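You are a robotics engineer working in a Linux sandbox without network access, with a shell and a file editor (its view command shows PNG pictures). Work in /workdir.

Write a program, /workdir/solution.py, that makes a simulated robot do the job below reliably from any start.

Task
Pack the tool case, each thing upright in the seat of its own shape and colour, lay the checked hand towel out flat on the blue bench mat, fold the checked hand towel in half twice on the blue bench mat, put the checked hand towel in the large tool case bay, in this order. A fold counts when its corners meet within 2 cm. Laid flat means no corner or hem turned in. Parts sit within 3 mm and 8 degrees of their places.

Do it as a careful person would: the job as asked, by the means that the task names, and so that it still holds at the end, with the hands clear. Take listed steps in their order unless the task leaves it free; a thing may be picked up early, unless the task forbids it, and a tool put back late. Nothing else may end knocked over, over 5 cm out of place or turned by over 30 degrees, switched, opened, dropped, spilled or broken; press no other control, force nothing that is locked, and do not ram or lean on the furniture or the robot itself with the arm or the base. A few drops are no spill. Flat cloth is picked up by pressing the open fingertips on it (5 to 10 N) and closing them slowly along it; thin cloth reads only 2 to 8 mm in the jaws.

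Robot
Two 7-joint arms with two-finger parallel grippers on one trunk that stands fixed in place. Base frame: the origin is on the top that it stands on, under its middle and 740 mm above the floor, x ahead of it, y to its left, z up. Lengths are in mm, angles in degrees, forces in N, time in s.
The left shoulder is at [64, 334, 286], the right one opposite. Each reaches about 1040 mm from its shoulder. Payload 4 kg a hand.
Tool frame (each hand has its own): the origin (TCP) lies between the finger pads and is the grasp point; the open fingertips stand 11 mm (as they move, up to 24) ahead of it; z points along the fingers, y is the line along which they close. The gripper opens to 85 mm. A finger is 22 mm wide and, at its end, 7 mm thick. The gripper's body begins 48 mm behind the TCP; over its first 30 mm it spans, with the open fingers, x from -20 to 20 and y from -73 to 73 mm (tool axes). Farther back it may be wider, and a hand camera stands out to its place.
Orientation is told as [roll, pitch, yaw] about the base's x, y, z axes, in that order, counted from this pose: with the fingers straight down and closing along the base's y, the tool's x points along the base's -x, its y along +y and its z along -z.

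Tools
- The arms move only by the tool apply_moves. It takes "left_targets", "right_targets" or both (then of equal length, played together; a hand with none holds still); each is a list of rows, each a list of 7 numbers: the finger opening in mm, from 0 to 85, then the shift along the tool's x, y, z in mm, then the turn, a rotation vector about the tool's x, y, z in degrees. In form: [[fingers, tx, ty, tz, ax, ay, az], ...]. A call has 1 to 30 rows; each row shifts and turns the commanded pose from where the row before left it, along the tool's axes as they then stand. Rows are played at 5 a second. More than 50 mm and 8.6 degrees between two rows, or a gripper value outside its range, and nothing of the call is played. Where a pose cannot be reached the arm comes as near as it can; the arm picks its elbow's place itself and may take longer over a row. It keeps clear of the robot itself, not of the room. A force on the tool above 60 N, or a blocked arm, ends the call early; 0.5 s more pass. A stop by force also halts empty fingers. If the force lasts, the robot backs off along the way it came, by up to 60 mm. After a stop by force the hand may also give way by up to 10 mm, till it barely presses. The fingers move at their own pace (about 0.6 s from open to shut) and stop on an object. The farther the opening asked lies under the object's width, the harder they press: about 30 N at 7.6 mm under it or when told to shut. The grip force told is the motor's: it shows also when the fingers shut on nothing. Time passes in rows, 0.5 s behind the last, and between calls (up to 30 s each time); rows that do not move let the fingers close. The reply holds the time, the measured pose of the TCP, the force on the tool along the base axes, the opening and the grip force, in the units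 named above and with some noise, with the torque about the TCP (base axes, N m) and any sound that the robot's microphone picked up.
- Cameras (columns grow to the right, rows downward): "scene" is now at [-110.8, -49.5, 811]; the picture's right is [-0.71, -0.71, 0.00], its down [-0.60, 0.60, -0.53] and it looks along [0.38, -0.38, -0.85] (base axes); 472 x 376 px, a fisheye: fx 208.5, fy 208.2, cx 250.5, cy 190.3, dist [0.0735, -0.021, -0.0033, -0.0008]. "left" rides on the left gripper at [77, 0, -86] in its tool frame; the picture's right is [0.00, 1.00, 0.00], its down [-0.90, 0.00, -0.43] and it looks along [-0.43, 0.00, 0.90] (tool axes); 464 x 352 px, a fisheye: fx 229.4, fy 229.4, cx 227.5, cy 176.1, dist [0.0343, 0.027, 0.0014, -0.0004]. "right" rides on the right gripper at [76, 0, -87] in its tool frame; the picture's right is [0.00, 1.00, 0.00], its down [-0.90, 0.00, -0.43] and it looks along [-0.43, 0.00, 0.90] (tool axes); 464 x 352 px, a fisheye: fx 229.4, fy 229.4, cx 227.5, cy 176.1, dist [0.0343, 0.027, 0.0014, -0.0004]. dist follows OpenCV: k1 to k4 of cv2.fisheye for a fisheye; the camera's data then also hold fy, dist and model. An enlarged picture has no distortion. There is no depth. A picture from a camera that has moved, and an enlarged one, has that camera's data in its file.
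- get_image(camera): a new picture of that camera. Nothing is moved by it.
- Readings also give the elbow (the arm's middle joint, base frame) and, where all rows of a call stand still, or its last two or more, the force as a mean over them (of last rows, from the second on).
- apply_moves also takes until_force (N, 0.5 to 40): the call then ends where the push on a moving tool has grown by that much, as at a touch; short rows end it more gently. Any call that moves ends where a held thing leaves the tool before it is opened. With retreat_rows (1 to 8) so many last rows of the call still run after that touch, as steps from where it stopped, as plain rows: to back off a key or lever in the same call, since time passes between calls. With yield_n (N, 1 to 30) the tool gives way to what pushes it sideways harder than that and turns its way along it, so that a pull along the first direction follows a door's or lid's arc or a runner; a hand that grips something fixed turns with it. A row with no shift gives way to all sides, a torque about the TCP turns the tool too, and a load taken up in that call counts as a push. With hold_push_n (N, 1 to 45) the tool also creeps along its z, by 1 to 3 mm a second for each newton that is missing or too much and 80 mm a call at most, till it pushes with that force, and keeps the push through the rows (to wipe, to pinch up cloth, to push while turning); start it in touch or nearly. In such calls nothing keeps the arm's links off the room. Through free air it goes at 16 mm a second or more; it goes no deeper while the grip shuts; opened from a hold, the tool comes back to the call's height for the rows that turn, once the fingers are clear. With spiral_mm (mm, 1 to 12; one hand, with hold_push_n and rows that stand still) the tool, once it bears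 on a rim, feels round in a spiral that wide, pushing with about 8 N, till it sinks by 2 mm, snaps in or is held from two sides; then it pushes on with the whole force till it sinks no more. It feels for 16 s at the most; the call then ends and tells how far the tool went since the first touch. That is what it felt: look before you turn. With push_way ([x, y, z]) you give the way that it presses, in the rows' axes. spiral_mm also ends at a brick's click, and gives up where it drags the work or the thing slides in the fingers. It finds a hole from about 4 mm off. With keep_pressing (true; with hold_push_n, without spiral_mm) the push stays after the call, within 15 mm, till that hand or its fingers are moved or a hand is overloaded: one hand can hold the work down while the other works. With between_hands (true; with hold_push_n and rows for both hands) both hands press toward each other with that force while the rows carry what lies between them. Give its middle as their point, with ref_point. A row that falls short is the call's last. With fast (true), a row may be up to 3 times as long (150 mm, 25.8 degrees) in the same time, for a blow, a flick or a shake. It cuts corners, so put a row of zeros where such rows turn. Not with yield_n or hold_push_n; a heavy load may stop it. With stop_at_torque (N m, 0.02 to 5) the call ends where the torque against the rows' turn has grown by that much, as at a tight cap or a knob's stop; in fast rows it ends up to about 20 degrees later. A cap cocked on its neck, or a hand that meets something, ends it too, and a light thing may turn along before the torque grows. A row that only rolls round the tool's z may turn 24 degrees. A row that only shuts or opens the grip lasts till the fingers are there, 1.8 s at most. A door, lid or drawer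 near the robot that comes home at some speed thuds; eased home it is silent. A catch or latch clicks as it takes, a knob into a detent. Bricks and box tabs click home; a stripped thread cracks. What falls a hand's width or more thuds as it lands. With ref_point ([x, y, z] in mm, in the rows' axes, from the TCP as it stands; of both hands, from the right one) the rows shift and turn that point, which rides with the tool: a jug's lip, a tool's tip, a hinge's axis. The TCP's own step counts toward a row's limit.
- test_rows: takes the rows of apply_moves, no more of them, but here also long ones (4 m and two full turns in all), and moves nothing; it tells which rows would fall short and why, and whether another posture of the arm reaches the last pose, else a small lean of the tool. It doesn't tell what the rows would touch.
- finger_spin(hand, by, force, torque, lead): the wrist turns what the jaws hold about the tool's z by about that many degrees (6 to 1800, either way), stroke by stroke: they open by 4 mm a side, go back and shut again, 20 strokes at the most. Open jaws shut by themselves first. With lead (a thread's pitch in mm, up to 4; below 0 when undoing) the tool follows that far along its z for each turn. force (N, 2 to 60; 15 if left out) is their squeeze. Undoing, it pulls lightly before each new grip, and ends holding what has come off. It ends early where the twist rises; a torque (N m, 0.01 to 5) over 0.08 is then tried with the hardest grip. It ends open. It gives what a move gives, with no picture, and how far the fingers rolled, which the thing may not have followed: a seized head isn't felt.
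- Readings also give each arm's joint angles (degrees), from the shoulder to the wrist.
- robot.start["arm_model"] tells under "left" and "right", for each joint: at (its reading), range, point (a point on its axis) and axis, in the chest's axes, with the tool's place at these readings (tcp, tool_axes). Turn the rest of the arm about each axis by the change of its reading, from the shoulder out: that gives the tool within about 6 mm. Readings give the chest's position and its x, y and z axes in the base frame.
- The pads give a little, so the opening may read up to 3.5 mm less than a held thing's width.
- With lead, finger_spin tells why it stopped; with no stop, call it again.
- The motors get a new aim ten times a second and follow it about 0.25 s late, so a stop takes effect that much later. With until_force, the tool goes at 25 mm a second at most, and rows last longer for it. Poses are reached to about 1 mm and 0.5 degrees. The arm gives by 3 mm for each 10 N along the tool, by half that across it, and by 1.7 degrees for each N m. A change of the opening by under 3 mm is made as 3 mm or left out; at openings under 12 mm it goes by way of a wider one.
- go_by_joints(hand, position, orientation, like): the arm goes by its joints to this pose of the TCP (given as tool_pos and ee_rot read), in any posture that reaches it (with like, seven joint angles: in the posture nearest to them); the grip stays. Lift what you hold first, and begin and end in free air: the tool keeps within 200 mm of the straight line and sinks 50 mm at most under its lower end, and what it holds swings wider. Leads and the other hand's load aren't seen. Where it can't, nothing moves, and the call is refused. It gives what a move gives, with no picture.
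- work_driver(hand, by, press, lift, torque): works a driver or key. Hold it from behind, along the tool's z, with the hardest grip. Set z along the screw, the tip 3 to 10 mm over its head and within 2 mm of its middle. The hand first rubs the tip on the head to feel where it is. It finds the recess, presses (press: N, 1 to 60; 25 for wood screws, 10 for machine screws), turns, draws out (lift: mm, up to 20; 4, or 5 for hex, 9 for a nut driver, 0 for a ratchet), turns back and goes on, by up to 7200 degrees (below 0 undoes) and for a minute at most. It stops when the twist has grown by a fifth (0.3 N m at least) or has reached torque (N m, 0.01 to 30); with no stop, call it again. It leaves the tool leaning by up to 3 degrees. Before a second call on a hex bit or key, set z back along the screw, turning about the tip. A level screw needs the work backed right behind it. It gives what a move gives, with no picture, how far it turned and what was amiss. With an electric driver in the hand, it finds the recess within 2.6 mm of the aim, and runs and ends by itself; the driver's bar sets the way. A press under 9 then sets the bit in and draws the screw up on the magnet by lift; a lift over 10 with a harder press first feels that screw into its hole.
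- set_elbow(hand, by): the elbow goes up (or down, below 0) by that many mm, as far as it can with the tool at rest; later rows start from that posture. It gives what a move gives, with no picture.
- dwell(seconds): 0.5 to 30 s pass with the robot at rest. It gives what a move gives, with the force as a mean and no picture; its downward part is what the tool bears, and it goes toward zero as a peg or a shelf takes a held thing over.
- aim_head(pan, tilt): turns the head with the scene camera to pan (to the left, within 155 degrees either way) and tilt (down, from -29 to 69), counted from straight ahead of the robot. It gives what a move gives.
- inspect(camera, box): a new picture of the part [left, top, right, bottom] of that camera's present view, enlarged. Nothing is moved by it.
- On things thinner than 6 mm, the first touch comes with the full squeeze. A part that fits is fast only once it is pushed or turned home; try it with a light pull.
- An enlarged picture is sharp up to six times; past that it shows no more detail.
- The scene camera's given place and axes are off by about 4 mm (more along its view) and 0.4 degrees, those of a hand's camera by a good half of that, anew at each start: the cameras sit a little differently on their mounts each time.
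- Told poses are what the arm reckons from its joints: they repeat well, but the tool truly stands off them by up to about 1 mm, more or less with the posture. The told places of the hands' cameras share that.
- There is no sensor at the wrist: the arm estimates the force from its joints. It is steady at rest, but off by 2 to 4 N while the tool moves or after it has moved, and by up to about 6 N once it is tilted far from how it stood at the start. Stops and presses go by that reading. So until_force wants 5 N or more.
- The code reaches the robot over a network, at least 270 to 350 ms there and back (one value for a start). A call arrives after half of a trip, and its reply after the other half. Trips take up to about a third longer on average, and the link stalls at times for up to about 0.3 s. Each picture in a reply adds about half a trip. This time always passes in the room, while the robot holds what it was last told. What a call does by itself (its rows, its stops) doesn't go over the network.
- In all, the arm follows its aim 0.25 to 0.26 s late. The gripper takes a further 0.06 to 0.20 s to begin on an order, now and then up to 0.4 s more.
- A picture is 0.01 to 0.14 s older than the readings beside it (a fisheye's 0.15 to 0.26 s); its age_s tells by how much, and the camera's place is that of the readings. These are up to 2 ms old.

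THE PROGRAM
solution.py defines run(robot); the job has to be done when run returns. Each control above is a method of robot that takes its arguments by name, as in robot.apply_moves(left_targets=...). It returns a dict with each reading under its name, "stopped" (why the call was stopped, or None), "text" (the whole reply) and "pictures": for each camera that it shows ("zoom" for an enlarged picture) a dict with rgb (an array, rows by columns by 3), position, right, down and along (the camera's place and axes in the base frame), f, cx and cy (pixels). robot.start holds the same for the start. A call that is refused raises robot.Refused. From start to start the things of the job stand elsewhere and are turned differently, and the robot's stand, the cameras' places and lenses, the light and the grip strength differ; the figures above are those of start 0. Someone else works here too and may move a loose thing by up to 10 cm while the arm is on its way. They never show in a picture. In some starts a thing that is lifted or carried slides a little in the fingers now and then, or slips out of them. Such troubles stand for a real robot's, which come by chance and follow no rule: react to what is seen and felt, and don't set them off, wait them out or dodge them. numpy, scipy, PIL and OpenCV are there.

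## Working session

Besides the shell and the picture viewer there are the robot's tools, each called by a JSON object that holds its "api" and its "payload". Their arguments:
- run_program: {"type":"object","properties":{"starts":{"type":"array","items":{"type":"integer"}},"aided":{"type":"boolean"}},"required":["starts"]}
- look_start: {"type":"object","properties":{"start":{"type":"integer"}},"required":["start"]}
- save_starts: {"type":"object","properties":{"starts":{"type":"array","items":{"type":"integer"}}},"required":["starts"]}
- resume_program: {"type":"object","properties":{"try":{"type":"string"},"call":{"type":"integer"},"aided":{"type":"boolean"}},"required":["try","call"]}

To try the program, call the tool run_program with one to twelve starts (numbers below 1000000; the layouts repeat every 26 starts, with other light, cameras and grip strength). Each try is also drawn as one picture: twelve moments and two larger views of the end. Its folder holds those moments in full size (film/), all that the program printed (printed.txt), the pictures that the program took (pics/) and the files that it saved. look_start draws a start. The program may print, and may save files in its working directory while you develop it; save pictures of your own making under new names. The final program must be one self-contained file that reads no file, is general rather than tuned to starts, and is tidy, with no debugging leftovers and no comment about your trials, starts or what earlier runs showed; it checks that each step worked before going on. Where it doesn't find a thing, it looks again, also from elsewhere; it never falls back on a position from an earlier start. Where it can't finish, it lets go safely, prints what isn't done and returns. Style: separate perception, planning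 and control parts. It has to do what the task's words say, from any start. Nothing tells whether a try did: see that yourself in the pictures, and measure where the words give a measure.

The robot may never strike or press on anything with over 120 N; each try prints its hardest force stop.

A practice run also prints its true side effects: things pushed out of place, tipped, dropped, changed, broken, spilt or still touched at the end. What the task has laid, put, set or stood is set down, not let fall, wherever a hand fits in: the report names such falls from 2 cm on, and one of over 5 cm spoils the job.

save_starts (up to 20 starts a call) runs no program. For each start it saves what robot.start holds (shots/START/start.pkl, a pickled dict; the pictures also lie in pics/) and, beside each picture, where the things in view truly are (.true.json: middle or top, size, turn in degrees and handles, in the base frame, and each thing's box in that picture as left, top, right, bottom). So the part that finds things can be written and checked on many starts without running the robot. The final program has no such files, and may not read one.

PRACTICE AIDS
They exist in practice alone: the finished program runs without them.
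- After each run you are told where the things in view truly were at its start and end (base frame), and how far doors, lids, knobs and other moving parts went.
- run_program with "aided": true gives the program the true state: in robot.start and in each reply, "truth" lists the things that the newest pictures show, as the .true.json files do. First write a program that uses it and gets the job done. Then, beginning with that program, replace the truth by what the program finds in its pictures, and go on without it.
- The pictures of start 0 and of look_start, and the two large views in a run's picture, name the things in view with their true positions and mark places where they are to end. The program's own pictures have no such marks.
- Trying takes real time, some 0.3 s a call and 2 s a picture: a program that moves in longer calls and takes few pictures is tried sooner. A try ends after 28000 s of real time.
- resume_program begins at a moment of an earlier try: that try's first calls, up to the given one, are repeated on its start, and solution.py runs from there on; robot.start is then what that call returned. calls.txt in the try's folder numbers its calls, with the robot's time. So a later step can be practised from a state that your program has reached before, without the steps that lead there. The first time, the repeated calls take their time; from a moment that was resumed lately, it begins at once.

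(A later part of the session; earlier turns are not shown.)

```bash
cd /workdir && cat src/h_pack.py src/e_plan.py
```

```text
# =============================================================================
# The job: finding the way round the bench, and packing the case
# =============================================================================

class Bench:
    """What has been seen on the bench. The right hand works at the case."""

    def __init__(self, arms):
        self.arms = arms
        self.mat = self.case = None

    def find_mat(self):
        for pan in (None, -45, 0, -90, 45, 90):
            if pan is not None:
                self.arms.robot.aim_head(pan=pan, tilt=55)
            view = self.arms.wide_view("scene")
            mat = find_large(view, MAT, (0, 0), 2000)
            if mat:
                mat = fit_thing(view, mat, 10.0, 4.0)
                yaw = mat.yaw + (180 if mat.at @ unit(mat.yaw) < 0 else 0)
                self.arms.set_frame(yaw)
                self.mat = replace(mat, at=turned(mat.at, -yaw), yaw=0.0)
                return
        raise Trouble("the blue mat is not to be seen")

    def park(self, hand):
        """Draw a hand back, high up before its shoulder."""
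        arms, reach = self.arms, self.arms.reach[hand]
        spot = at_height(reach.shoulder[:2] + (260, 20 if hand == "left" else -30), 330)
        if norm(arms.pose(hand).at - spot) > 10:
            arms.go({hand: over(arms.pose(hand), reach.unwound(Pose(spot, 180.0, grip=arms.grip[hand])), 100)})
        arms.raise_elbow(hand)

    def go_to_look(self, spot, z, psi=180.0, hand="right"):
        """Bring the hand's camera to look down on a spot; False if it can't get there."""
        arms, reach = self.arms, self.arms.reach[hand]
        pose = reach.eased(reach.unwound(Pose(at_height(spot, z), psi, grip=arms.grip[hand])))
        path = over(arms.pose(hand), pose)
        if not arms.can({hand: path}):
            return False
        arms.go({hand: path})
        arms.raise_elbow(hand)
        return True

    def find_case(self):
        """Find the case and its seats; seeing them from all sides also shows how the camera sits."""
        arms = self.arms
        for offset in ((300, -75), (450, -75), (300, 75), (0, -200)):
            if not self.go_to_look(self.mat.outward(offset), 330, 270):
                continue
            view = arms.wide_view("right")
            body = find_large(view, CASE, view.position[:2], 1000)
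            seats = find_seats(view, body) if body else {}
            if len(seats) >= 3:
                break
        else:
            raise Trouble("the tool case is not to be seen")
        overview, middle = view, np.mean([seat.at for seat in seats.values()], 0)
        seats.update(find_seats(arms.close_view("right", middle, 160, CASE_FLOOR), body))
        sights = []
        for offset, z, psi in (((0, 0), 150, 270), ((-25, 60), 110, 190), ((-25, -60), 110, 170), ((0, 0), 150, 90)):
            if self.go_to_look(middle + offset, z, psi):
                view = arms.close_view("right", middle + offset, z, CASE_FLOOR)
                sights.append((view, {kind: fit_seat(view, seat, 6.0) for kind, seat in seats.items()
                                      if shows_seat(view, seat)}))
        error, middles = mount_error(sights)
        arms.camera_error["right"] = error
        overview = overview.corrected(error)
        self.mat = fit_thing(overview, self.mat, 15.0, 2.5)
        self.case = Case(fit_thing(overview, body, 15.0, 4.0),
                         {kind: replace(seats[kind], at=at) for kind, at in middles.items()})

    def find_case_again(self):
        """Look where the case has got to."""
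        case = self.case
        if not self.go_to_look(case.body.at - (110, 40), 330, 270):
            raise Trouble("the case is out of reach")
        view = self.arms.wide_view("right")
        body = find_large(view, CASE, case.body.at, 700)
        if not body:
            raise Trouble("the case is not to be seen")
        body = fit_thing(view, body, 15.0, 4.0)
        case.body = replace(body, yaw=case.body.yaw + wrap(body.yaw - case.body.yaw, 180))
        seats = [seat for kind, seat in find_seats(view, body).items()
                 if kind in case.layout and norm(seat.at - case.seat(kind).at) < 15]
        if seats:
            case.follow(seats)

    def foot_at(self, point):
        if self.case.body.beyond(point) < 0:
            return CASE_FLOOR
        return MAT.height if self.mat.beyond(point) < 0 else 0.0


class Packer:
    """Packs the parts into their seats, one by one, and checks each."""

    def __init__(self, bench):
        self.bench, self.arms, self.reach = bench, bench.arms, bench.arms.reach["right"]
        self.loose, self.packed = {}, set()

    def run(self):
        wanted = [kind for kind in KINDS if kind in self.bench.case.layout]
        tries = dict.fromkeys(wanted, 0)
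        self.search(wanted)
        while True:
            left = [kind for kind in wanted if kind not in self.packed and tries[kind] < 7]
            if not left:
                return [kind for kind in KINDS if kind not in self.packed]
            kind = min(left, key=lambda kind: self.awkwardness(kind) + 2 * tries[kind])
            tries[kind] += 1
            try:
                self.pack(kind)
            except Trouble as trouble:
                print(f"{kind.name}: {trouble}")
                self.let_go()

    # ---- looking for parts

    def search_spots(self):
        """Lines of spots along the bench, from the case toward the robot."""
        mat, case = self.bench.mat, self.bench.case.body
        far = mat.inward(case.at)[0] + CASE.length / 2 - 70
        spots = [mat.outward([x, y]) for y in (-MAT.width / 2 - 65, -70, 90)
                 for x in np.arange(far, -MAT.length / 2, -165)]
        return [spot for spot in spots if spot[0] > self.reach.shoulder[0] + 100]

    def search(self, kinds, near=None):
        """Look along the bench, or outward from a place, till these parts are found."""
        for kind in kinds:
            self.loose.pop(kind, None)
        spots = self.search_spots()
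        if near is not None:
            spots = [near] + sorted(spots, key=lambda spot: norm(spot - near))
        for spot in spots:
            if all(kind in self.loose and self.loose[kind].score > 0.55 for kind in kinds):
                return
            if self.bench.go_to_look(spot, 200):
                self.note_parts(self.arms.close_view("right", spot, 140), kinds, spot, 340)

    def note_parts(self, view, kinds, spot, size):
        def ruled_out(part):
            seat = self.bench.case.seat(part.kind)
            taken = [other for other in self.things_but(part.kind) if other.kind.hue is not None
                     or other.kind in self.packed or other.score > part.score]
            return norm(part.at - seat.at) < 12 or any(other.beyond(part.at) < 5 for other in taken)

        for kind in sorted(kinds, key=lambda kind: kind.hue is None):
            part = find_part(view, kind, spot, size, self.bench.foot_at, ruled_out)
            if part and (kind not in self.loose or part.score > self.loose[kind].score):
                self.loose[kind] = part

    # ---- choosing what to do

    def things_but(self, kind):
        case = self.bench.case
        parts = [*self.loose.values(), *map(case.seat, self.packed)]
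        return [part for part in parts if part.kind is not kind] + case.walls()

    def awkwardness(self, kind):
        """Low parts go first, so that the fingers pass over them later; hemmed-in ones wait."""
        if kind not in self.loose:
            return 30.0
        ways = grips(self.loose[kind], self.things_but(kind), self.reach)
        return 0.7 * KINDS.index(kind) + (ways[0].cost if ways else 25.0)

    def resting_place(self, kind):
        """A free spot on the mat, where a part can be gripped anew."""
        things = self.things_but(kind)
        return max((Placed(kind, self.bench.mat.outward([x, y]), 0.0, MAT.height) for x in (150, 60) for y in (-40, 40)),
                   key=lambda spot: min(70.0, *(thing.beyond(spot.at) for thing in things)))

    def plan(self, part):
        """The best transfer that the arm can make: to the seat, or else to the mat for a new grip."""
        things = self.things_but(part.kind)
        ways = grips(part, things, self.reach)
        found = transfers(ways, self.bench.case.seat(part.kind), things, self.reach, True)[:8]
        found += [replace(way, cost=way.cost + 3)
                  for way in transfers(ways, self.resting_place(part.kind), things, self.reach, False)[:14]]
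        for transfer in sorted(found, key=lambda way: way.cost):
            grip = transfer.grip.pose
            path = over(self.arms.pose("right"), grip.backed(85)) + [grip] + carry_path(transfer, things)
            if self.arms.can({"right": path + [transfer.pose()]}):
                return transfer
        raise Trouble("no grip is in reach")

    # ---- doing it

    def pack(self, kind):
        if kind not in self.loose:
            self.search([kind])
        self.arms.raise_elbow("right")
        transfer = self.approach(kind)
        self.take(transfer)
        if not transfer.seated:
            self.lower(transfer)
            return self.release(transfer)
        aimed = self.aim_at_seat(transfer)
        if aimed and self.insert(aimed):
            self.release(aimed)
            return self.check(aimed)
        self.put_by(transfer)
        self.bench.find_case_again()
        raise Trouble("it didn't go into its seat")

    def approach(self, kind):
        """Stand over the part, and make sure that it is still where it was."""
        for _ in range(5):
            if kind not in self.loose:
                raise Trouble("it is not to be seen")
            part = self.loose[kind]
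            transfer = self.plan(part)
            self.arms.go({"right": over(self.arms.pose("right"), transfer.grip.pose.backed(85).but(grip=85))})
            view = self.arms.close_view("right", part.at, kind.length / 2 + 35, part.foot + kind.body)
            seen = find_part(view, kind, part.at, kind.length + 70, lambda at: part.foot)
            if not seen:
                self.search([kind], near=part.at)
                continue
            self.loose[kind] = seen
            turn = 0.0 if kind.round else wrap(seen.yaw - part.yaw, 180)
            if norm(seen.at - part.at) < 8 and abs(turn) < 6:
                return replace(transfer, grip=transfer.grip.moved_to(seen), turn=transfer.turn - turn)
        raise Trouble("it doesn't stay in one place")

    def take(self, transfer):
        arms, grip = self.arms, transfer.grip
        arms.settle("right", grip.pose.shifted(z=grip.part.kind.height + 4))
        if not arms.move({"right": [grip.pose]}, 4.0, until_force=12):
            raise Trouble("the fingers came down on something")
        arms.go({"right": [grip.holding()] * 2})
        if not -6 < arms.width("right") - grip.width < 2:
            raise Trouble("the fingers did not close on it as they should")
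        path = carry_path(transfer, self.things_but(grip.part.kind))
        arms.go({"right": path}, 35.0)
        self.still_holding(transfer)

    def still_holding(self, transfer):
        if self.arms.width("right") < transfer.grip.width - 7:
            raise Trouble("it slipped out")

    def aim_at_seat(self, transfer):
        """The transfer as it has to be for the seat that is now seen, or None."""
        seat = transfer.place
        view = self.arms.close_view("right", seat.at, seat.kind.length / 2 + 25, CASE_FLOOR)
        seen = fit_seat(view, seat, 6.0, 4.0)
        if seen.score < 0.35:
            return None
        self.bench.case.follow([seen])
        turn = 0.0 if seat.kind.round else seen.yaw - seat.yaw
        return replace(transfer, place=seen, turn=transfer.turn + turn)

    def lower(self, transfer):
        """Bring the part down till it touches; tells how far above its place that was."""
        arms, pose = self.arms, transfer.pose()
        near = pose.shifted(z=RIM_TOP - CASE_FLOOR + 7)
        if norm((arms.pose("right").at - pose.at)[:2]) > 5:
            arms.go({"right": [pose.but(z=max(arms.pose("right").at[2], near.at[2]))]}, 25.0)
        arms.settle("right", near)
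        self.still_holding(transfer)
        arms.move({"right": [pose.shifted(z=-1.0)]}, 1.8, until_force=7)
        self.still_holding(transfer)
        return arms.pose("right").at[2] - pose.at[2]

    def insert(self, transfer):
        """Lower the part to the floor of its seat, feeling for the way past the rim."""
        psi = transfer.pose().psi
        for shift in ((0, 0), (1.8, 0), (-1.8, 0), (0, 1.5), (0, -1.5), (3.6, 0), (-3.6, 0)):
            place = replace(transfer.place, at=transfer.place.at + turned(np.array(shift, float), psi))
            short = self.lower(replace(transfer, place=place))
            if not 6 < short < 12:
                return short < 3
            self.arms.go({"right": [self.arms.pose("right").shifted(z=6)]})
        return False

    def release(self, transfer):
        opened = self.arms.pose("right").but(grip=transfer.grip.width + 6)
        self.arms.go({"right": [opened, opened, opened.shifted(z=45)]}, 15.0)
        self.loose[transfer.place.kind] = transfer.place

    def put_by(self, transfer):
        """Stand the part that is held on the mat."""
        spot = self.resting_place(transfer.place.kind)
        aside = replace(transfer, place=replace(spot, yaw=transfer.place.yaw), seated=False)
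        high = transfer.pose().at[2] + 55
        self.arms.go({"right": [self.arms.pose("right").but(z=high), aside.pose().but(z=high),
                                aside.pose().shifted(z=25)]}, 30.0)
        self.lower(aside)
        self.release(aside)

    def check(self, transfer):
        place, kind = transfer.place, transfer.place.kind
        self.arms.go({"right": [transfer.pose().backed(85).but(grip=85)]})
        view = self.arms.close_view("right", place.at, kind.length / 2 + 25, place.foot + kind.body)
        seen = fit_thing(view, place, 8.0, 10.0, RIM_TOP)
        if seen.score < 0.3 or norm(seen.at - place.at) > 3.5 or abs(seen.yaw - place.yaw) > 6:
            self.loose[kind] = replace(seen, foot=CASE_FLOOR + 3)
            raise Trouble("it doesn't sit in its seat")
        del self.loose[kind]
        self.packed.add(kind)

    def let_go(self):
        pose = self.arms.pose("right")
        opened = pose.but(grip=min(85.0, self.arms.width("right") + 10))
        self.arms.move({"right": [opened, opened.but(z=max(pose.at[2], 110))]}, 25.0)
        self.arms.move({"right": [self.arms.pose("right").but(grip=85)]})


# =============================================================================
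# Planning: reach, room for the fingers, and grips on the parts
# =============================================================================

class Reach:
    """A quick guess of what an arm reaches, from its shoulder, its links and its wrist."""

    def __init__(self, model, chest_position, chest_axes):
        points = np.array(model["point"], float)
        self.shoulder = chest_position + chest_axes @ np.r_[points[0, :2], points[1, 2]]
        self.hand_length = norm(np.array(model["tcp"]) - points[5])
        upper, fore = norm(points[3] - points[1]), norm(points[5] - points[3])
        self.longest = upper + fore
        self.shortest = np.sqrt(upper ** 2 + fore ** 2 + 2 * upper * fore * unit(model["range"][3][1])[0])

    def wrist(self, pose):
        return pose.backed(self.hand_length).at - self.shoulder

    def spare(self, pose):
        """How far the wrist stays from the nearest and farthest that it can be."""
        distance = norm(self.wrist(pose))
        return min(distance - self.shortest, self.longest - distance)

    def winding(self, pose):
        """The last joint's angle, about; it stops short of half a turn either way."""
        return pose.psi - 180 - heading(self.wrist(pose))

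    def unwound(self, pose):
        return pose.but(psi=pose.psi - 360 * np.round(self.winding(pose) / 360))

    def eased(self, pose, spare=25.0):
        """The pose with as little more lean as brings it well into reach."""
        outward = unit(heading(pose.at[:2] - self.shoulder[:2]))
        far = norm(self.wrist(pose)) > (self.shortest + self.longest) / 2
        for lean in np.arange(0.0, 50.0, 2.0):
            eased = pose.but(lean=pose.lean + outward * (lean if far else -lean))
            if self.spare(eased) >= spare:
                break
        return eased


@lru_cache(maxsize=64)
def hand_solids(opening):
    """Points round each pad, each finger's links, the gripper's body and the camera, in the tool's axes."""
    def finger(side, rises):
        return np.array([(x * (11 if rise < 35 else 20), side * (opening / 2 + out), tip_reach(opening) - rise)
                         for rise in rises for x in (-1, 0, 1) for out in (0, np.interp(rise, (15, 48), (7.5, 31)))])

    def across(*places):
        return np.array([(x, y, z) for x, z in places for y in (-35, 0, 35)], float)

    return ([finger(side, rises) for side in (-1, 1) for rises in ((0, 8, 15), (15, 23, 31, 40, 48, 62))]
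            + [across((-20, -48), (20, -48), (-38, -80), (38, -80)), across((60, -70), (92, -80))])


def clearance(pose, things):
    """The least gap between the hand and upright things, and between its body and the bench."""
    local = np.vstack(hand_solids(pose.grip))
    points = pose.at + local @ pose.axes().T
    least = points[local[:, 2] < -20, 2].min() - MAT.height - 5
    for thing in things:
        beside, above = thing.beyond(points[:, :2]), points[:, 2] - thing.foot - thing.kind.height
        least = min(least, np.maximum(beside, above).min())
    return least


@dataclass(eq=False)
class Grip:
    """A way to take a part: the hand's pose at it, open, and the part's width between the fingers."""
    part: Placed
    pose: Pose
    width: float
    cost: float = 0.0

    def holding(self):
        return self.pose.but(grip=self.width - 10.0)

    def at(self, place, turn):
        """The holding pose that stands the part on a place, turned by that much."""
        return self.holding().carried(at_height(self.part.at, self.part.foot),
                                      at_height(place.at, place.foot), turn)

    def moved_to(self, part):
        turn = 0.0 if part.kind.round else wrap(part.yaw - self.part.yaw, 180)
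        return replace(self, part=part, pose=self.at(part, turn).but(grip=self.pose.grip))


@dataclass(eq=False)
class Transfer:
    """A grip, and the place and turn with which the part is set down."""
    grip: Grip
    place: Placed
    turn: float
    cost: float
    seated: bool

    def pose(self):
        return self.grip.at(self.place, self.turn)


def tight(gap, wanted):
    return max(0.0, wanted - gap) / wanted


def arm_cost(reach, pose):
    """What speaks against a pose; infinite where the arm would not get there."""
    spare, winding = min(reach.spare(pose), reach.spare(pose.shifted(z=50))), abs(reach.winding(pose))
    if spare < 5 or winding > 168:
        return np.inf
    return 3 * tight(spare, 35) ** 2 + 2 * ramp(winding, 120, 168) + winding / 400


def grips(part, things, reach):
    """Ways to take a part with the pads flat on its sides, the best first."""
    kind = part.kind
    if kind.round:
        sides = [(psi, kind.width) for psi in np.arange(0.0, 360.0, 15.0)]
    else:
        sides = [(part.yaw + quarter * 90, kind.length if quarter % 2 else kind.width) for quarter in range(4)]
    found = []
    for psi, width in sides:
        if width > 70:
            continue
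        tip_height = np.clip(kind.body - 10, 8.5, 11.5)
        for lean in (0, -10, 10, -20, 20, -32, 32, -45, -55):
            upright = Pose(np.zeros(3), psi, lean * unit(psi))
            fingers, dip = upright.axes()[:, 2], 11 * abs(unit(lean)[1])
            tip = at_height(part.at + 8 * fingers[:2], part.foot + tip_height + dip * (1 - ramp(abs(lean), 0, 150)))
            pose = reach.unwound(upright.but(at=tip - tip_reach(width) * fingers))
            cost = arm_cost(reach, pose) + (lean / 30) ** 2 + 0.3 * (width > kind.width)
            if cost == np.inf:
                continue
            for play in (7.0, 5.0, 3.5):
                pose = pose.but(grip=min(85.0, width + 2 * play))
                gap = clearance(pose, things)
                if gap >= play:
                    break
            if gap >= 1.0:
                found.append(Grip(part, pose, width, cost + 5 * tight(min(gap, play), 6) ** 2))
    return sorted(found, key=lambda grip: grip.cost)


def transfers(ways, place, things, reach, seated):
    """Ways to stand a part on a place with one of these grips, the best first."""
    found = []
    for grip in ways[:24]:
        part = grip.part
        turns = np.arange(-180.0, 181.0, 15.0) if part.kind.round else \
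            wrap(place.yaw - part.yaw, 180) + np.array([-180.0, 0.0, 180.0])
        rated = [(arm_cost(reach, grip.at(place, turn)) + abs(turn) / 300, turn) for turn in turns]
        for cost, turn in sorted(pair for pair in rated if pair[0] < np.inf)[:8]:
            gap = clearance(grip.at(place, turn).but(grip=grip.width + 6), things)
            if gap >= 1.0:
                found.append(Transfer(grip, place, turn, grip.cost + cost + 4 * tight(gap, 6) ** 2, seated))
    return sorted(found, key=lambda transfer: transfer.cost)


def carry_path(transfer, things):
    """From the lift to a hover from which the camera looks straight down on the place, past the part."""
    grip, part, place = transfer.grip, transfer.grip.part, transfer.place
    ahead = unit(transfer.pose().psi) * (part.kind.length / 2 + 36)
    shares = np.linspace(0, 1, 3 + int(abs(transfer.turn) / 25))
    line = part.at + np.outer(np.linspace(0, 1, 30), place.at + ahead - part.at)
    below = [thing.foot + thing.kind.height for thing in things
             if thing.beyond(line).min() < part.kind.length / 2 + 40]
    height = max(below + [MAT.height + 10]) + 9
    return [grip.at(Placed(part.kind, part.at + share * (place.at + ahead - part.at), foot=height),
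                    share * transfer.turn) for share in shares]


def over(start, end, height=100.0):
    """A path that keeps the fingers above the things on the bench."""
    path = [start.but(z=height)] if start.at[2] < height - 25 else []
    return path + ([end.but(z=height), end] if end.at[2] < height - 25 else [end])
```

```bash
cd /workdir && cat src/b_see.py src/c_things.py
```

```text
# =============================================================================
# Perception: pictures and plan views
# =============================================================================

class View:
    """A picture with its camera's place and axes (right, down, along) in the bench frame.

    in_the_way holds clouds of points, each round a solid that hides what lies behind it.
    """

    def __init__(self, picture, position, axes, in_the_way=()):
        self.picture, self.position, self.axes, self.in_the_way = picture, position, axes, in_the_way
        self.wide = picture.get("model") == "fisheye"

    @cached_property
    def clear(self):
        clear = np.zeros(self.rgb.shape[:2], np.uint8)
        clear[3:-3, 3:-3] = 1
        for solid in self.in_the_way:
            hull = cv2.convexHull(np.clip(self.pixels(solid), -9000, 9000).astype(np.int32))
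            cv2.fillConvexPoly(clear, hull, 0)
            cv2.polylines(clear, [hull], True, 0, int(self.picture["f"] / 18))
        return clear > 0

    @cached_property
    def rgb(self):
        return np.ascontiguousarray(self.picture["rgb"], np.float32)

    @cached_property
    def bench(self):
        """The colour of the bare bench in this picture's light, or a usual one if none shows."""
        small = self.rgb[::4, ::4]
        warmth, light = chroma(small)[..., 0], brightness(small)
        bare = (light > np.percentile(light, 95) - 0.4) & (warmth > 0.03) & (warmth < 0.45)
        if bare.mean() < (0.04 if self.wide else 0.17):
            return np.float32([[[1.0, 0.92, 0.76]]]) * np.percentile(small.max(-1), 97)
        return np.median(small[bare], 0)[None, None]

    def corrected(self, error):
        turn = Rotation.from_rotvec(error[3:], degrees=True).as_matrix()
        return View(self.picture, self.position + self.axes @ error[:3], self.axes @ turn, self.in_the_way)

    def pixels(self, points):
        x, y, z = np.moveaxis((points - self.position) @ self.axes, -1, 0)
        lens = self.picture
        if self.wide:
            radius = np.hypot(x, y) + 1e-9
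            angle = np.arctan2(radius, z)
            bent = angle * (1 + sum(k * angle ** (2 * i + 2) for i, k in enumerate(lens["dist"])))
            scale = np.where(angle < 1.2, bent, 3 * angle) / radius
        else:
            scale = 1 / np.maximum(z, 1e-3)
        return np.stack([lens["cx"] + lens["f"] * x * scale,
                         lens["cy"] + lens.get("fy", lens["f"]) * y * scale], -1)

    def shows(self, points):
        last = np.array(self.clear.shape[::-1]) - 1
        columns, rows = np.moveaxis(np.clip(self.pixels(points), 0, last).astype(int), -1, 0)
        return self.clear[rows, columns]


class Plan:
    """A view redrawn as seen from straight above, true to scale at height z."""

    def __init__(self, view, middle, size, z, step):
        self.view, self.z, self.step = view, z, step
        self.corner = np.asarray(middle, float) - np.asarray(size) / 2
        columns, rows = np.ceil(np.broadcast_to(size, 2) / step).astype(int)
        self.grid = self.corner + step * np.stack(np.meshgrid(np.arange(columns), np.arange(rows)), -1)
        points = at_height(self.grid, z)
        pixels = view.pixels(points).astype(np.float32)
        self.rgb = cv2.remap(view.rgb, pixels, None, cv2.INTER_LINEAR, borderMode=cv2.BORDER_REPLICATE)
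        self.seen = view.shows(points)

    def blur(self, image, sigma):
        return cv2.GaussianBlur(np.asarray(image, np.float32), (0, 0), sigma / self.step)

    def disc(self, diameter):
        size = int(diameter / self.step) // 2 * 2 + 1
        return cv2.getStructuringElement(cv2.MORPH_ELLIPSE, (size, size))

    def closed(self, mask, gap):
        return cv2.morphologyEx(mask.astype(np.uint8), cv2.MORPH_CLOSE, self.disc(gap)) > 0

    def bridged(self, image, gap):
        """A grey image with its dips filled in, where they are narrower than the gap."""
        return cv2.morphologyEx(image.astype(np.float32), cv2.MORPH_CLOSE, self.disc(gap))

    def opened(self, mask, width):
        return cv2.morphologyEx(mask.astype(np.uint8), cv2.MORPH_OPEN, self.disc(width)) > 0

    def sample(self, image, points):
        cells = ((points - self.corner) / self.step).astype(np.float32)
        flat = cells.reshape(-1, cells.shape[-2], 2)
        values = cv2.remap(np.asarray(image, np.float32), flat, None, cv2.INTER_LINEAR)
        return values.reshape(cells.shape[:-1] + np.shape(image)[2:])

    def where(self, points, z):
        """Where points that lie at another height show in this plan."""
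        eye = self.view.position
        scale = (eye[2] - self.z) / (eye[2] - np.asarray(z, float))
        return eye[:2] + (points - eye[:2]) * scale[..., None]

    def blobs(self, mask, least_area):
        """Outer contours of a mask's patches, the largest first."""
        found, _ = cv2.findContours(mask.astype(np.uint8), cv2.RETR_EXTERNAL, cv2.CHAIN_APPROX_NONE)
        contours = [self.corner + self.step * c[:, 0].astype(float) for c in found]
        return sorted((c for c in contours if area(c) >= least_area), key=area, reverse=True)

    def filled(self, contour):
        mask = np.zeros(self.seen.shape, np.uint8)
        cv2.fillPoly(mask, [np.round((contour - self.corner) / self.step).astype(np.int32)], 1)
        return mask > 0


def area(contour):
    return cv2.contourArea(contour.astype(np.float32))


def rectangle(contour):
    """Middle, length, width and direction of the smallest rectangle round a contour."""
    middle, (a, b), angle = cv2.minAreaRect(contour.astype(np.float32))
    return np.array(middle), max(a, b), min(a, b), wrap(angle if a >= b else angle + 90, 180)


def ramp(value, low, high):
    return np.clip((value - low) / (high - low), 0, 1)


def hue_likeness(rgb, hue, spread, least_saturation):
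    h, s, v = cv2.split(cv2.cvtColor(rgb, cv2.COLOR_RGB2HSV))
    return (ramp(np.abs(wrap(h - hue)), spread + 4, spread - 4)
            * ramp(s, least_saturation - 0.07, least_saturation + 0.07) * ramp(v, 25, 50))


def brightness(rgb):
    return np.log(rgb.max(-1) + 12)


def saturation(rgb):
    return np.ptp(rgb, axis=-1) / (rgb.max(-1) + 1)


def chroma(rgb):
    """Two colour channels that shading leaves alone: warmth and greenness."""
    r, g, b = cv2.split(np.log(rgb + 12))
    return np.dstack([r - b, g - (r + b) / 2])


class Edges:
    """How strong an edge is, at any place of a plan and across any direction.

    With a single channel, only edges count at which it falls outward.
    """

    def __init__(self, plan, channels, sigma):
        smooth = plan.blur(channels, sigma) * (2.5 * sigma / plan.step / 2)
        gx, gy = (cv2.Sobel(smooth, cv2.CV_32F, dx, 1 - dx, ksize=1) for dx in (1, 0))
        self.plan, self.signed = plan, smooth.ndim == 2
        layers = (gx, gy) if self.signed else ((gx * gx).sum(2), (gx * gy).sum(2), (gy * gy).sum(2))
        self.layers = np.dstack(layers) * cv2.erode(plan.seen.astype(np.uint8), plan.disc(3 * sigma))[..., None]

    def across(self, points, normals):
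        values = self.plan.sample(self.layers, points)
        nx, ny = normals[..., 0], normals[..., 1]
        if self.signed:
            strength = np.maximum(-values[..., 0] * nx - values[..., 1] * ny, 0)
        else:
            excess = (values[..., 0] - values[..., 2]) * (nx * nx - ny * ny) + 4 * values[..., 1] * nx * ny
            strength = np.sqrt(np.maximum(excess, 0))
        return strength / (1 + strength)

    def ways(self):
        """Each cell's edge as a vector at twice its angle, of a length under 1."""
        xx, xy, yy = cv2.split(self.layers)
        total = xx + yy + 1e-6
        scale = 1 / (np.sqrt(total) + total)
        return (xx - yy) * scale, 2 * xy * scale


def best_pose(score, start, shift, turn, rounds=4):
    """Grid search, coarse to fine, for the (x, y, yaw) with the highest score."""
    best = np.array(start, float)
    steps = np.array([shift, shift, turn], float)
    for _ in range(rounds):
        axes = [np.linspace(-s, s, 5) if s else np.zeros(1) for s in steps]
        poses = best + np.stack(np.meshgrid(*axes), -1).reshape(-1, 3)
        scores = score(poses)
        best, steps = poses[np.argmax(scores)], steps / 2.5
    return best, float(scores.max())


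# =============================================================================
# Perception: mat, case, seats and parts
# =============================================================================

def gold(plan):
    return hue_likeness(plan.rgb, 51, 13, saturation(plan.view.bench).item() + 0.2)


def likeness(plan, kind):
    """0 to 1 for each cell of a plan: how much it has the colour of this kind of thing."""
    rgb, bench = plan.blur(plan.rgb, max(0.7, plan.step * 0.6)), plan.view.bench
    light = brightness(rgb) - brightness(bench)
    if kind is CASE:
        return ramp(light, -0.45, -0.7) * ramp(np.abs(chroma(rgb)[..., 0] + 0.08), 0.4, 0.28)
    if kind.hue is None:
        cooler = chroma(bench)[..., 0] - chroma(rgb)[..., 0]
        pale = ramp(cooler, 0.015, 0.06) * ramp(saturation(rgb), 0.32, 0.24) * ramp(light, -0.85, -0.55)
        return np.maximum(pale, gold(plan)) if kind.posts else pale
    if 10 < kind.hue < 60:  # bench and floor are warm, too
        like = hue_likeness(rgb, kind.hue, kind.spread, saturation(bench).item() + 0.24 - 0.11 * ramp(rgb.max(-1), 225, 250))
        return like * ramp(light, -0.5, -0.3) if kind.hue < 35 else like
    glare = ramp(light, -0.6, -0.3)
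    return hue_likeness(rgb, kind.hue, kind.spread, 0.32 - 0.17 * glare * (kind.hue < 300))


def edge_channels(plan, kind):
    colour, light = (0.08, 0.15) if kind.hue is None else (np.float32([0.3, 0.2]), 1.5)
    return np.dstack([chroma(plan.rgb) / colour, brightness(plan.rgb) / light])


def matches(plan, inside, kind, count, edges=None):
    """The places where a footprint is best filled with `inside`, ringed by the rest and lined by edges."""
    ring_width = max(6.0, 0.08 * kind.width)
    reach = int((np.hypot(kind.length, kind.width) / 2 + ring_width) / plan.step) + 1
    cells = plan.step * np.stack(np.meshgrid(*[np.arange(-reach, reach + 1)] * 2), -1)
    inside = np.where(plan.seen, inside, 0.3).astype(np.float32)
    ways = edges.ways() if edges else ()

    def swept(image, kernel):
        return cv2.filter2D(image, -1, kernel.astype(np.float32), borderType=cv2.BORDER_CONSTANT)

    best, best_yaw = np.full(inside.shape, -np.inf), np.zeros(inside.shape)
    for yaw in [0.0] if kind.round else np.arange(0.0, 180.0, 10.0 if kind in KINDS else 5.0):
        beyond = Placed(kind, np.zeros(2), yaw).beyond(cells)
        core, ring = beyond < 0, (beyond > 1) & (beyond < 1 + ring_width)
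        score = swept(inside, core / core.sum() - ring / ring.sum())
        if edges:
            line = np.abs(beyond) < plan.step / 2
            double = unit(2 * heading(np.dstack(np.gradient(beyond)[::-1]))) * (line / line.sum())[..., None]
            score = score / 2 + swept(ways[0], double[..., 0]) + swept(ways[1], double[..., 1])
        best_yaw[score > best] = yaw
        best = np.maximum(best, score)
    found = []
    for _ in range(count):
        cell = np.unravel_index(np.argmax(best), best.shape)
        if best[cell] < 0.25:
            break
        found.append(Placed(kind, plan.grid[cell], best_yaw[cell], score=float(best[cell])))
        best[norm(plan.grid - plan.grid[cell]) < kind.width] = -np.inf
    return found


def fit_outline(coarse, fine, guess, edge_points, shift, turn):
    """Move a guess until the edges that it should show lie on a plan's edges."""
    points, normals = outline(guess.kind)
    pose = np.r_[guess.at, guess.yaw]
    turn = 0 if guess.kind.round else turn
    for edges, reach in ((coarse, 1.0), (fine, 0.2)):

        def score(poses):
            ways = turned(normals, poses[:, 2:])
            ring = poses[:, None, :2] + turned(points, poses[:, 2:])
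            return np.mean([edges.across(shown, ways).mean(-1) for shown in edge_points(ring, ways)], 0)

        pose, value = best_pose(score, pose, shift * reach, turn * reach)
    return replace(guess, at=pose[:2], yaw=pose[2], score=value)


def fit_thing(view, guess, shift=6.0, turn=10.0, hidden_below=0.0):
    """The exact place of an upright thing, from the outline of its top and its foot."""
    kind = guess.kind
    top, low = guess.foot + kind.body, max(guess.foot + kind.coloured_from, hidden_below)
    step = max(0.5, kind.length / 300)
    plan = Plan(view, guess.at, np.hypot(kind.length, kind.width) + 2 * shift + 50, top, step)

    def edge_points(ring, ways):
        facing = np.sum((view.position[:2] - ring) * ways, -1) > 0
        if kind.hue is None:
            return ring, plan.where(ring, np.where(facing, max(guess.foot, hidden_below), top))
        return (plan.where(ring, np.where(facing, low, top)),)

    channels, sigma = edge_channels(plan, kind), 1.4 * step
    coarse, fine = Edges(plan, channels, max(sigma, shift / 4)), Edges(plan, channels, sigma)
    return fit_outline(coarse, fine, guess, edge_points, shift, turn)


def colour_score(view, part):
    """How well a part's top has its colour and its surroundings don't: 0 to 1."""
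    kind = part.kind
    plan = Plan(view, part.at, kind.length + 50, part.foot + kind.body, 1.5)
    like, beyond = likeness(plan, kind), part.beyond(plan.grid)
    if kind.hue is not None:
        like = plan.bridged(like, 0.75 * kind.width)
    elif kind.posts != (0.03 < gold(plan)[beyond < 0].mean() < 0.35):
        return 0.0
    around = like[(beyond > 3) & (beyond < 12)].mean()
    return max(0.0, like[beyond < -1].mean() - (0.3 if kind.hue is None else 0.8) * around)


def find_part(view, kind, middle, size, foot_at, ruled_out=lambda part: False):
    """The best sight of this part in a stretch of the bench, or None."""
    plan = Plan(view, middle, size, foot_at(middle) + kind.body, 2.0)
    inside, edges = likeness(plan, kind), None
    if kind.hue is None:
        edges = Edges(plan, edge_channels(plan, kind), 2.0)
    else:
        inside = plan.bridged(inside, 0.75 * kind.width)
    best = None
    for rough in matches(plan, inside, kind, 4, edges):
        rough.foot = foot_at(rough.at)
        if not view.shows(at_height(rough.outward(outline(kind, 16)[0]), plan.z)).all():
            continue
        if colour_score(view, rough) < 0.2:
            continue
        part = fit_thing(view, rough, shift=8.0, turn=12.0)
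        part.score = np.sqrt(part.score * colour_score(view, part))
        sure = part.score > (0.6 if kind.hue is None else 0.48)
        if sure and not ruled_out(part) and (best is None or part.score > best.score):
            best = part
    return best


def find_large(view, kind, middle, size):
    """The mat or the case, roughly, from a wide picture."""
    plan = Plan(view, middle, size, kind.height * 0.7, 6.0)
    inside = likeness(plan, kind)
    if kind is CASE:
        bodies = plan.blobs(plan.closed((inside > 0.3) & plan.seen, 18), kind.length * kind.width / 3)
        inside = sum((plan.filled(body) for body in bodies), np.zeros_like(inside))
    found = matches(plan, inside, kind, 1)
    return found[0] if found and found[0].score > 0.45 else None


def fit_seat(view, guess, shift=4.0, turn=4.0):
    """The exact place of an empty seat, from its coloured patch; the rim hides a little of it."""
    plan = Plan(view, guess.at, guess.kind.length * 1.2 + 2 * shift + 20, CASE_FLOOR, 0.5)

    def edge_points(ring, ways):
        patch, rim = ring + 0.4 * ways, plan.where(ring + RIM_PLAY * ways, RIM_TOP)
        hidden = np.sum((rim - patch) * ways, -1, keepdims=True) < 0
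        return (np.where(hidden, rim, patch),)

    shade, beyond = np.log(plan.rgb + 12), guess.beyond(plan.grid)
    floor = np.median(shade[(beyond > 3) & (beyond < 10)], 0)
    contrast = np.median(shade[beyond < -4], 0) - floor
    way = contrast - (0 if guess.kind.hue is None else 0.8 * contrast.mean())
    patch = (shade - floor) @ way / max(contrast @ way, 0.1)
    coarse, fine = Edges(plan, 3 * ramp(patch, 0.3, 0.9), max(1.0, shift / 3)), Edges(plan, 2 * patch, 0.7)
    return replace(fit_outline(coarse, fine, guess, edge_points, shift, turn), foot=CASE_FLOOR)


def shows_seat(view, seat):
    return view.shows(at_height(seat.outward(outline(seat.kind, 24)[0]), CASE_FLOOR)).all()


def find_seats(view, body):
    """The empty seats that this view shows inside the case's body, by their colours and sizes."""
    plan = Plan(view, body.at, CASE.length + 90, CASE_FLOOR, 2.0)
    light, free = brightness(plan.rgb), body.beyond(plan.grid) < 5
    if not np.any(free & plan.seen):
        return {}
    lifted = light - np.median(light[free & plan.seen])
    pale = ramp(lifted, 0.35, 0.6) * ramp(saturation(plan.rgb), 0.35, 0.25)
    seats = {}
    for kind in sorted(KINDS, key=lambda kind: (kind.hue is None, -kind.length)):
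        colour = pale if kind.hue is None else hue_likeness(plan.rgb, kind.hue, max(16, kind.spread), 0.3)
        for rough in matches(plan, free * colour, kind, 1):
            if rough.score > 0.6 and shows_seat(view, rough):
                seats[kind] = fit_seat(view, rough, 4.0, 8.0)
                free &= seats[kind].beyond(plan.grid) > 2
    return seats


def mount_error(sights):
    """How the camera sits off its told place, and the seats' middles, from several views of them.

    sights is a list of (view, seats). The error is a shift and a turn in the camera's axes.
    """
    kinds = [kind for kind in KINDS if any(kind in seats for _, seats in sights)]

    def middles(error):
        found = {kind: [] for kind in kinds}
        for view, seats in sights:
            moved = view.corrected(error)
            for kind, seat in seats.items():
                ray = moved.axes @ view.axes.T @ (at_height(seat.at, CASE_FLOOR) - view.position)
                found[kind].append((moved.position + ray * (CASE_FLOOR - moved.position[2]) / ray[2])[:2])
        return {kind: np.array(points) for kind, points in found.items()}

    def misfit(error):
        scatter = [(points - points.mean(0)).ravel() / 0.4 for points in middles(error).values()]
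        return np.concatenate(scatter + [error[:3] / 2.5, error[3:] / 0.25])

    error = least_squares(misfit, np.zeros(6), loss="soft_l1", f_scale=1.5).x
    return error, {kind: np.median(points, 0) for kind, points in middles(error).items()}


class Case:
    """The tool case and its seats; its own first axis runs from the large bay to the seats."""

    def __init__(self, body, seats):
        toward_seats = body.inward(np.mean([seat.at for seat in seats.values()], 0))[0]
        self.body = replace(body, yaw=wrap(body.yaw + (180 if toward_seats < 0 else 0)))
        self.layout = {kind: (self.body.inward(seat.at), 90 * round((seat.yaw - body.yaw) / 90))
                       for kind, seat in seats.items()}

    def seat(self, kind):
        at, yaw = self.layout[kind]
        return Placed(kind, self.body.outward(at), self.body.yaw + yaw, CASE_FLOOR)

    def follow(self, seen):
        """Take the case to be where these seats, or the parts in them, are seen."""
        known, found = (np.array([place.at for place in places]) for places in
                        ([self.seat(place.kind) for place in seen], seen))
        a, b = known - known.mean(0), found - found.mean(0)
        turn = heading(np.array([np.sum(a * b) + 2000, np.sum(a[:, 0] * b[:, 1] - a[:, 1] * b[:, 0])]))
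        at = found.mean(0) + turned(self.body.at - known.mean(0), turn)
        self.body = replace(self.body, at=at, yaw=self.body.yaw + turn)

    def bay_middle(self):
        return self.body.outward([CASE_WALL + (BAY_LENGTH - CASE.length) / 2, 0])

    def walls(self):
        side = Kind("wall", CASE.length, CASE_WALL, CASE.height, CASE.height, 0)
        end = replace(side, length=CASE_WALL, width=CASE.width)
        x, y = (CASE.length - CASE_WALL) / 2, (CASE.width - CASE_WALL) / 2
        places = ((side, 0, y), (side, 0, -y), (end, x, 0), (end, -x, 0), (end, BAY_LENGTH + CASE_WALL - x, 0))
        return [Placed(kind, self.body.outward([x, y]), self.body.yaw) for kind, x, y in places]
```

```bash
cd /workdir && cat dev/harness.py dev/towel_trace.py dev/tail_flat.py dev/tail_x.py dev/last.sh dev/sum.sh dev/ed.py dev/tv.py; ls runs | tail -30; nproc
```

```text
# ---------------------------------------------------------------- dev harness
import os, pickle, time, traceback, sys
np.set_printoptions(precision=1, suppress=True, linewidth=220)
cv2.setNumThreads(1)
START = int(os.getcwd().split('start')[-1]) if 'start' in os.getcwd() else 0
_LOG = open('log.txt', 'w'); _T0 = time.time(); _A = [None]; _N = [0]; TRUTH = {}
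def log(*a):
    A = _A[0]
    print(f"[{A.state['clock'] if A else 0:.0f}|{time.time()-_T0:.0f}|c{_N[0]}]", *a, file=_LOG, flush=True)
_print = print
def print(*a, **k):
    _print(*a, **k)
    if 'file' not in k: log('PRINT', *a)
def _caller():
    f = sys._getframe(2); names = []
    while f and len(names) < 3:
        if f.f_code.co_name not in ('go', 'move', '_move', 'run', '<lambda>', '_w', 'dev'): names.append(f.f_code.co_name)
        f = f.f_back
    return '<'.join(names[:2])
class Spy:
    def __init__(s, r): s.r = r; s.start = r.start; s.Refused = r.Refused; s.last = None; s.note(r.start)
    def note(s, o):
        for t in o.get('truth', None) or []: TRUTH[t['name']] = t
        s.last = o
    def __getattr__(s, n):
        f = getattr(s.r, n)
        def g(**k):
            _N[0] += 1
            o = f(**k); s.note(o); return o
        return g
_init = Arms.__init__
def _i(s, r): _init(s, r); _A[0] = s
Arms.__init__ = _i
_mv = Arms.move
def _move(s, paths, step=45.0, **o):
    ok = _mv(s, paths, step, **o)
    extra = [l for l in s.state['text'].split('\n') if l and not l.startswith(('clock', 'left_', 'right_', 'chest', 'head', 'left joints', 'right joints', 'truth'))]
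    log(_caller(), *[f"{h[0]} {s.pose(h).vector()} e{(s.pose(h).vector()-paths[h][-1].vector())[:4]} w{s.width(h)} gf{s.state[h+'_gripper_force']} F{s.force(h)} j{np.round(s.state[h+'_joint angles']).astype(int).tolist()} el{(np.array(s.state[h+'_elbow'])@s.frame)[1]:.0f}" for h in paths], (s.state['stopped'] or '')[:90], *[e[:150] for e in extra if not e.startswith('stopped')])
    return ok
Arms.move = _move
_re = Arms.raise_elbow
def _r(s, h):
    a = s.state[h+'_joint angles']; _re(s, h); b = s.state[h+'_joint angles']
    if a is not b: log('elbow', h, np.round(a), np.round(b), s.pose(h).vector())
Arms.raise_elbow = _r
_te = Arms.tuck_left_elbow
def _t(s):
    a = s.state['left_joint angles']; _te(s); b = s.state['left_joint angles']
    if a is not b: log('elbow tuck', np.round(a), np.round(b), s.pose('left').vector())
Arms.tuck_left_elbow = _t
_can = Arms.can
def _c(s, paths):
    ok = _can(s, paths)
    if not ok: log('cannot', _caller(), [p.vector().round().astype(int).tolist() for h in paths for p in paths[h][:3]], s.robot.last['text'][:260].replace('\n', ' '))
    return ok
Arms.can = _c
def tr(name):
    t = TRUTH.get(name)
    if not t: return None
    F = _A[0].frame
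    if 'own_corners' in t: return np.array(t['own_corners']) @ F
    return np.r_[np.array(t['centre']) @ F, t['yaw'] - heading(F[:2, 0]) + (90 if name == 'fuse carton' else 0), t['tilt']]
os.makedirs('views', exist_ok=True)
def _wrapview(name):
    f = getattr(Arms, name)
    def _w(s, *a, **k):
        v = f(s, *a, **k); who = _caller(); fresh = {t['name']: t for t in s.robot.last.get('truth', None) or []}
        pickle.dump(dict(picture=v.picture, position=v.position, axes=v.axes, solids=v.in_the_way, truth=fresh, frame=s.frame, who=who, args=a, pose={h: s.pose(h).vector() for h in HANDS}), open(f'views/{_N[0]:04d}.pkl', 'wb'))
        t = fresh.get('checked hand towel')
        log('view', who, a[0], *([np.round(tr(t['name'])).astype(int).tolist(), 'open', t['lies_open'], 'top', t['top_z']] if t and SHOW_TOWEL[0] else []))
        return v
    setattr(Arms, name, _w)
SHOW_TOWEL = [False]
_wrapview('wide_view'); _wrapview('close_view')
def _show(p):
    if not isinstance(p, Placed): return p
    t = tr(p.kind.name) if p.kind.name != 'bench mat' else None
    return f"{p.kind.name} {p.at} yaw {p.yaw:.1f} foot {p.foot:.1f} s{p.score:.2f}" + (f" TRUE {t} err {p.at-t[:2]} {wrap(p.yaw-t[3],180):.1f}" if t is not None else '')
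def trace(name, show=_show, owner=None):
    f = getattr(owner, name) if owner else globals()[name]
    def _w(*a, **k):
        o = f(*a, **k)
        if o is not None and (owner or sys._getframe(1).f_code.co_name not in ('find_part', 'find_seats', '<dictcomp>', 'find_case') or name == 'mount_error'): log(' ', name, show(o))
        return o
    if owner: setattr(owner, name, _w)
    else: globals()[name] = _w
for _n in ('find_part', 'fit_thing', 'fit_seat', 'find_large'): trace(_n)
trace('find_seats', lambda o: [(k.name.split()[1], p.at.round(1).tolist(), round(p.score, 2)) for k, p in o.items()])
trace('mount_error', lambda o: (o[0].round(2).tolist(), [(k.name.split()[1], p.round(1).tolist()) for k, p in o[1].items()]))
trace('plan', lambda t: f"{t.grip.part.kind.name} grip {t.grip.pose.vector()} -> {t.pose().vector()} cost {t.grip.cost:.1f}/{t.cost:.1f} seated {t.seated}", Packer)
_run = globals().get('run')
def run(robot):
    try: (globals().get('dev') or _run)(Spy(robot))
    except BaseException:
        log(traceback.format_exc()); _print(traceback.format_exc()[-600:])
    log('end, cpu', time.process_time())
SHOW_TOWEL[0]=True
trace('plan',lambda o:f"{o[0].name} worth {o[0].worth:.2f} "+' '.join(f"{p.at} s{p.tip.sure:.1f} dtrue {norm(tr('checked hand towel')[:,:2]-p.tip.at).min() if TRUTH else -1:.0f}" for p in o[0].pinches)+f" body {o[0].body}",Spreader)
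trace('look',lambda c:f"spread {c.spread:.2f} flat {c.lies_flat()} rect {np.hstack(rectangle(c.outline))}",TowelHands)
trace('correction',lambda s:s,TowelHands)
def resumed(robot):
    s0=pickle.load(open(f'/workdir/shots/{START%26}/start.pkl','rb'))
    robot.start=dict(robot.r.dwell(seconds=.5),arm_model=s0['arm_model'])
    arms=Arms(robot); arms.set_frame(-45.); bench=Bench(arms)
    for h in HANDS: arms.grip[h]=min(85.,arms.width(h)) if arms.state[h+'_gripper_force']<1.5 else 0.
    bench.mat=Placed(MAT,np.array([425.,44.5])); bench.case=Case(Placed(CASE,np.array([840.,15.6])),{KINDS[0]:Placed(KINDS[0],np.array([950.,0]))})
    return arms,bench
def corners_now(tag=''):
    c=tr('checked hand towel'); t=TRUTH['checked hand towel']; d=norm(c[:,None]-c[None]); d2=norm(c[:,None,:2]-c[None,:,:2]); near=d<70
    log('CORNERS',tag,np.round(c).astype(int).tolist(),f"gap3 {d[near].max():.0f} gap2 {d2[near].max():.0f} open {t['lies_open']} top {t['top_z']}")
_cp=corner_pinch
def corner_pinch(cloth,tip):
    v=START%6
    if tip.angle<62: return _cp(cloth,tip)
    k=np.argmax(tip.hems); al=tip.sides[k]; body=turned(al,90)*np.sign(tip.sides[1-k]@turned(al,90))
    if v in (0,1,5):
        p=hem_pinch(cloth,tip,al,body,20 if v==0 else 26); p.opening=(36,46,0,0,0,44)[v]; p.at=p.at+body*(0,5,0,0,0,16)[v]; return p
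    if v in (2,3): return Pinch(tip.at+tip.inward*(40,33)[v-2],heading(tip.inward),tip,(52,40)[v-2])
    return Pinch(tip.at+tip.inward*25,heading(tip.inward)+90,tip,48)
_pi=TowelHands.pinch
def _pinch(s,poses):
    try: _pi(s,poses)
    finally: log('PINCHED',[(h[0],p.grip,s.arms.width(h),s.arms.state[h+'_gripper_force']) for h,p in poses.items()])
TowelHands.pinch=_pinch
def dev(robot):
    arms=Arms(robot); bench=Bench(arms); bench.find_mat(); bench.park('left'); bench.find_case()
    hands=TowelHands(bench)
    try: c=Spreader(hands).run(); print('flat',c.spread,TRUTH['checked hand towel']['lies_open'])
    except Trouble as t: print(t)
def snap(arms,tag,at=None,r=130,z=10):
    v=arms._view(arms.robot.get_image(camera='scene')['pictures']['scene'],'scene') if not hasattr(arms,'sv') else arms.sv
    arms.sv=v
    px=v.pixels(at_height(at+r*unit(np.arange(0,360,45.)),z)); c=px.mean(0); s=max(np.ptp(px,axis=0).max(),60)/2
    arms.robot.inspect(camera='scene',box=[int(x) for x in (*(c-s),*(c+s))]); corners_now(tag)
def mfold(H,pinches,ends,trailing,drop,tag):
    arms=H.arms
    poses={h:arms.reach[h].unwound(H.pinch_pose(p)) for h,p in pinches.items()}
    H.hover(poses); H.pinch(poses); log('PINCHED',[arms.width(h) for h in poses]); snap(arms,tag+' pinched',np.mean([p.at for p in pinches.values()],0),200)
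    held={h:p.but(grip=0) for h,p in poses.items()}
    sl={h:laying(held[h].but(at=at_height(ends[h],MAT.height+tip_reach(0)+5)),trailing,drop) for h in poses}
    arms.go({h:[held[h].shifted(z=drop+10),sl[h][0].shifted(z=10)] for h in poses},20.); snap(arms,tag+' up',np.mean([s[0].at[:2] for s in sl.values()],0),180,80)
    arms.go(sl,20.)
    H.release(poses)
    c=H.look(np.array([425.,80]),200); corners_now(tag); return c
def dev(robot):
    arms,bench=resumed(robot); H=TowelHands(bench)
    try: arms.robot.go_by_joints(hand='left',position=arms.state['left_tool_pos'],orientation=arms.state['left_ee_rot'],like=[40,0,20,108,0,78,8])
    except Exception as e: log('Trouble',e)
    c=H.look(np.array([425.,60]),210); corners_now('flat'); q=c.corners(ALONG); log(q)
    a,b=(q[0]+q[3])/2,(q[1]+q[2])/2; al=unit(heading(b-a)); i=45; d=norm(b-a)/2-i
    c=mfold(H,{'left':Pinch(a+i*al,heading(al)+180,None,40),'right':Pinch(b-i*al,heading(al)+180,None,40)},{'left':np.array([425-d,20]),'right':np.array([425+d,20])},ACROSS,125,'fold1')
    q=c.corners(ALONG); log(q); a,b=(q[0]+q[1])/2,(q[2]+q[3])/2
    c=mfold(H,{'right':Pinch(a+(b-a)*.45,heading(b-a)+180,None,46)},{'right':np.array([540,70])},-ALONG,185,'fold2')
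#!/bin/bash
cd /workdir; d=$(ls -d runs/* | tail -1); grep -E "${3:-CORNERS|Error|Trouble|look spread}" $d/log.txt | cut -c1-170; python3 dev/mont.py ${2:-4} ${S:-420} $(ls $d/pics/*zoom.png | tail -$1)
#!/bin/bash
# sum.sh run-prefix pattern
for d in /workdir/runs/$1_*; do echo "== $(basename $d)"; grep -E "$2" $d/log.txt | sed -E 's/ +/ /g; s/\[ /[/g; s/^\[([0-9]+)\|[0-9]+\|c([0-9]+)\]/\1|c\2/' | cut -c1-${W:-150}; done
def sub(f,a,b):
    f='/workdir/src/'+f if '/' not in f else f
    s=open(f).read(); assert s.count(a)==1,(f,a,s.count(a)); open(f,'w').write(s.replace(a,b))
def between(f,a,b,new):
    f='/workdir/src/'+f if '/' not in f else f
    s=open(f).read(); assert s.count(a)==1,(f,a,s.count(a)); i=s.index(a); j=s.index(b,i+1) if b else len(s); open(f,'w').write(s[:i]+new+s[j:])
# tv.py cols size run_start[:first[:count]] ... : overhead looks of the towel
from tw import *
import re
ims=[]
for a in sys.argv[3:]:
    r,*k=a.split(':'); fs=[]
    for f in sorted(glob.glob(f'/workdir/runs/{r}/views/*.pkl')):
        d=LV(f)
        if d['who'].startswith('look') and not d['view'].wide: fs.append((f,d))
    k0=int(k[0]) if k else 0; fs=fs[k0:k0+int(k[1])] if len(k)>1 else fs[k0:]
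    for f,d in fs:
        _,mid,rad=d['args'][:3]; c=Cloth.find(d['view'],mid,2*rad+80,MATP)
        if c is None or not c.whole: continue
        h=holds(c)[:1]
        ims.append(draw(c,TR(d,'checked hand towel'),r.split('start')[1]+':'+f[-7:-4]+' '+(h[0].name[:4] if h else ''),[p.at for x in h for p in x.pinches]))
mont(ims,'/workdir/view/a.png',int(sys.argv[1]),int(sys.argv[2]))
018_start5
019_start0
019_start1
019_start10
019_start11
019_start12
019_start13
019_start15
019_start3
019_start4
019_start7
019_start8
019_start9
020_start0
020_start1
020_start2
020_start3
020_start4
020_start5
021_start0
021_start1
021_start2
021_start3
021_start4
021_start5
022_start2
023_start2
024_start2
025_start2
026_start2
2
```

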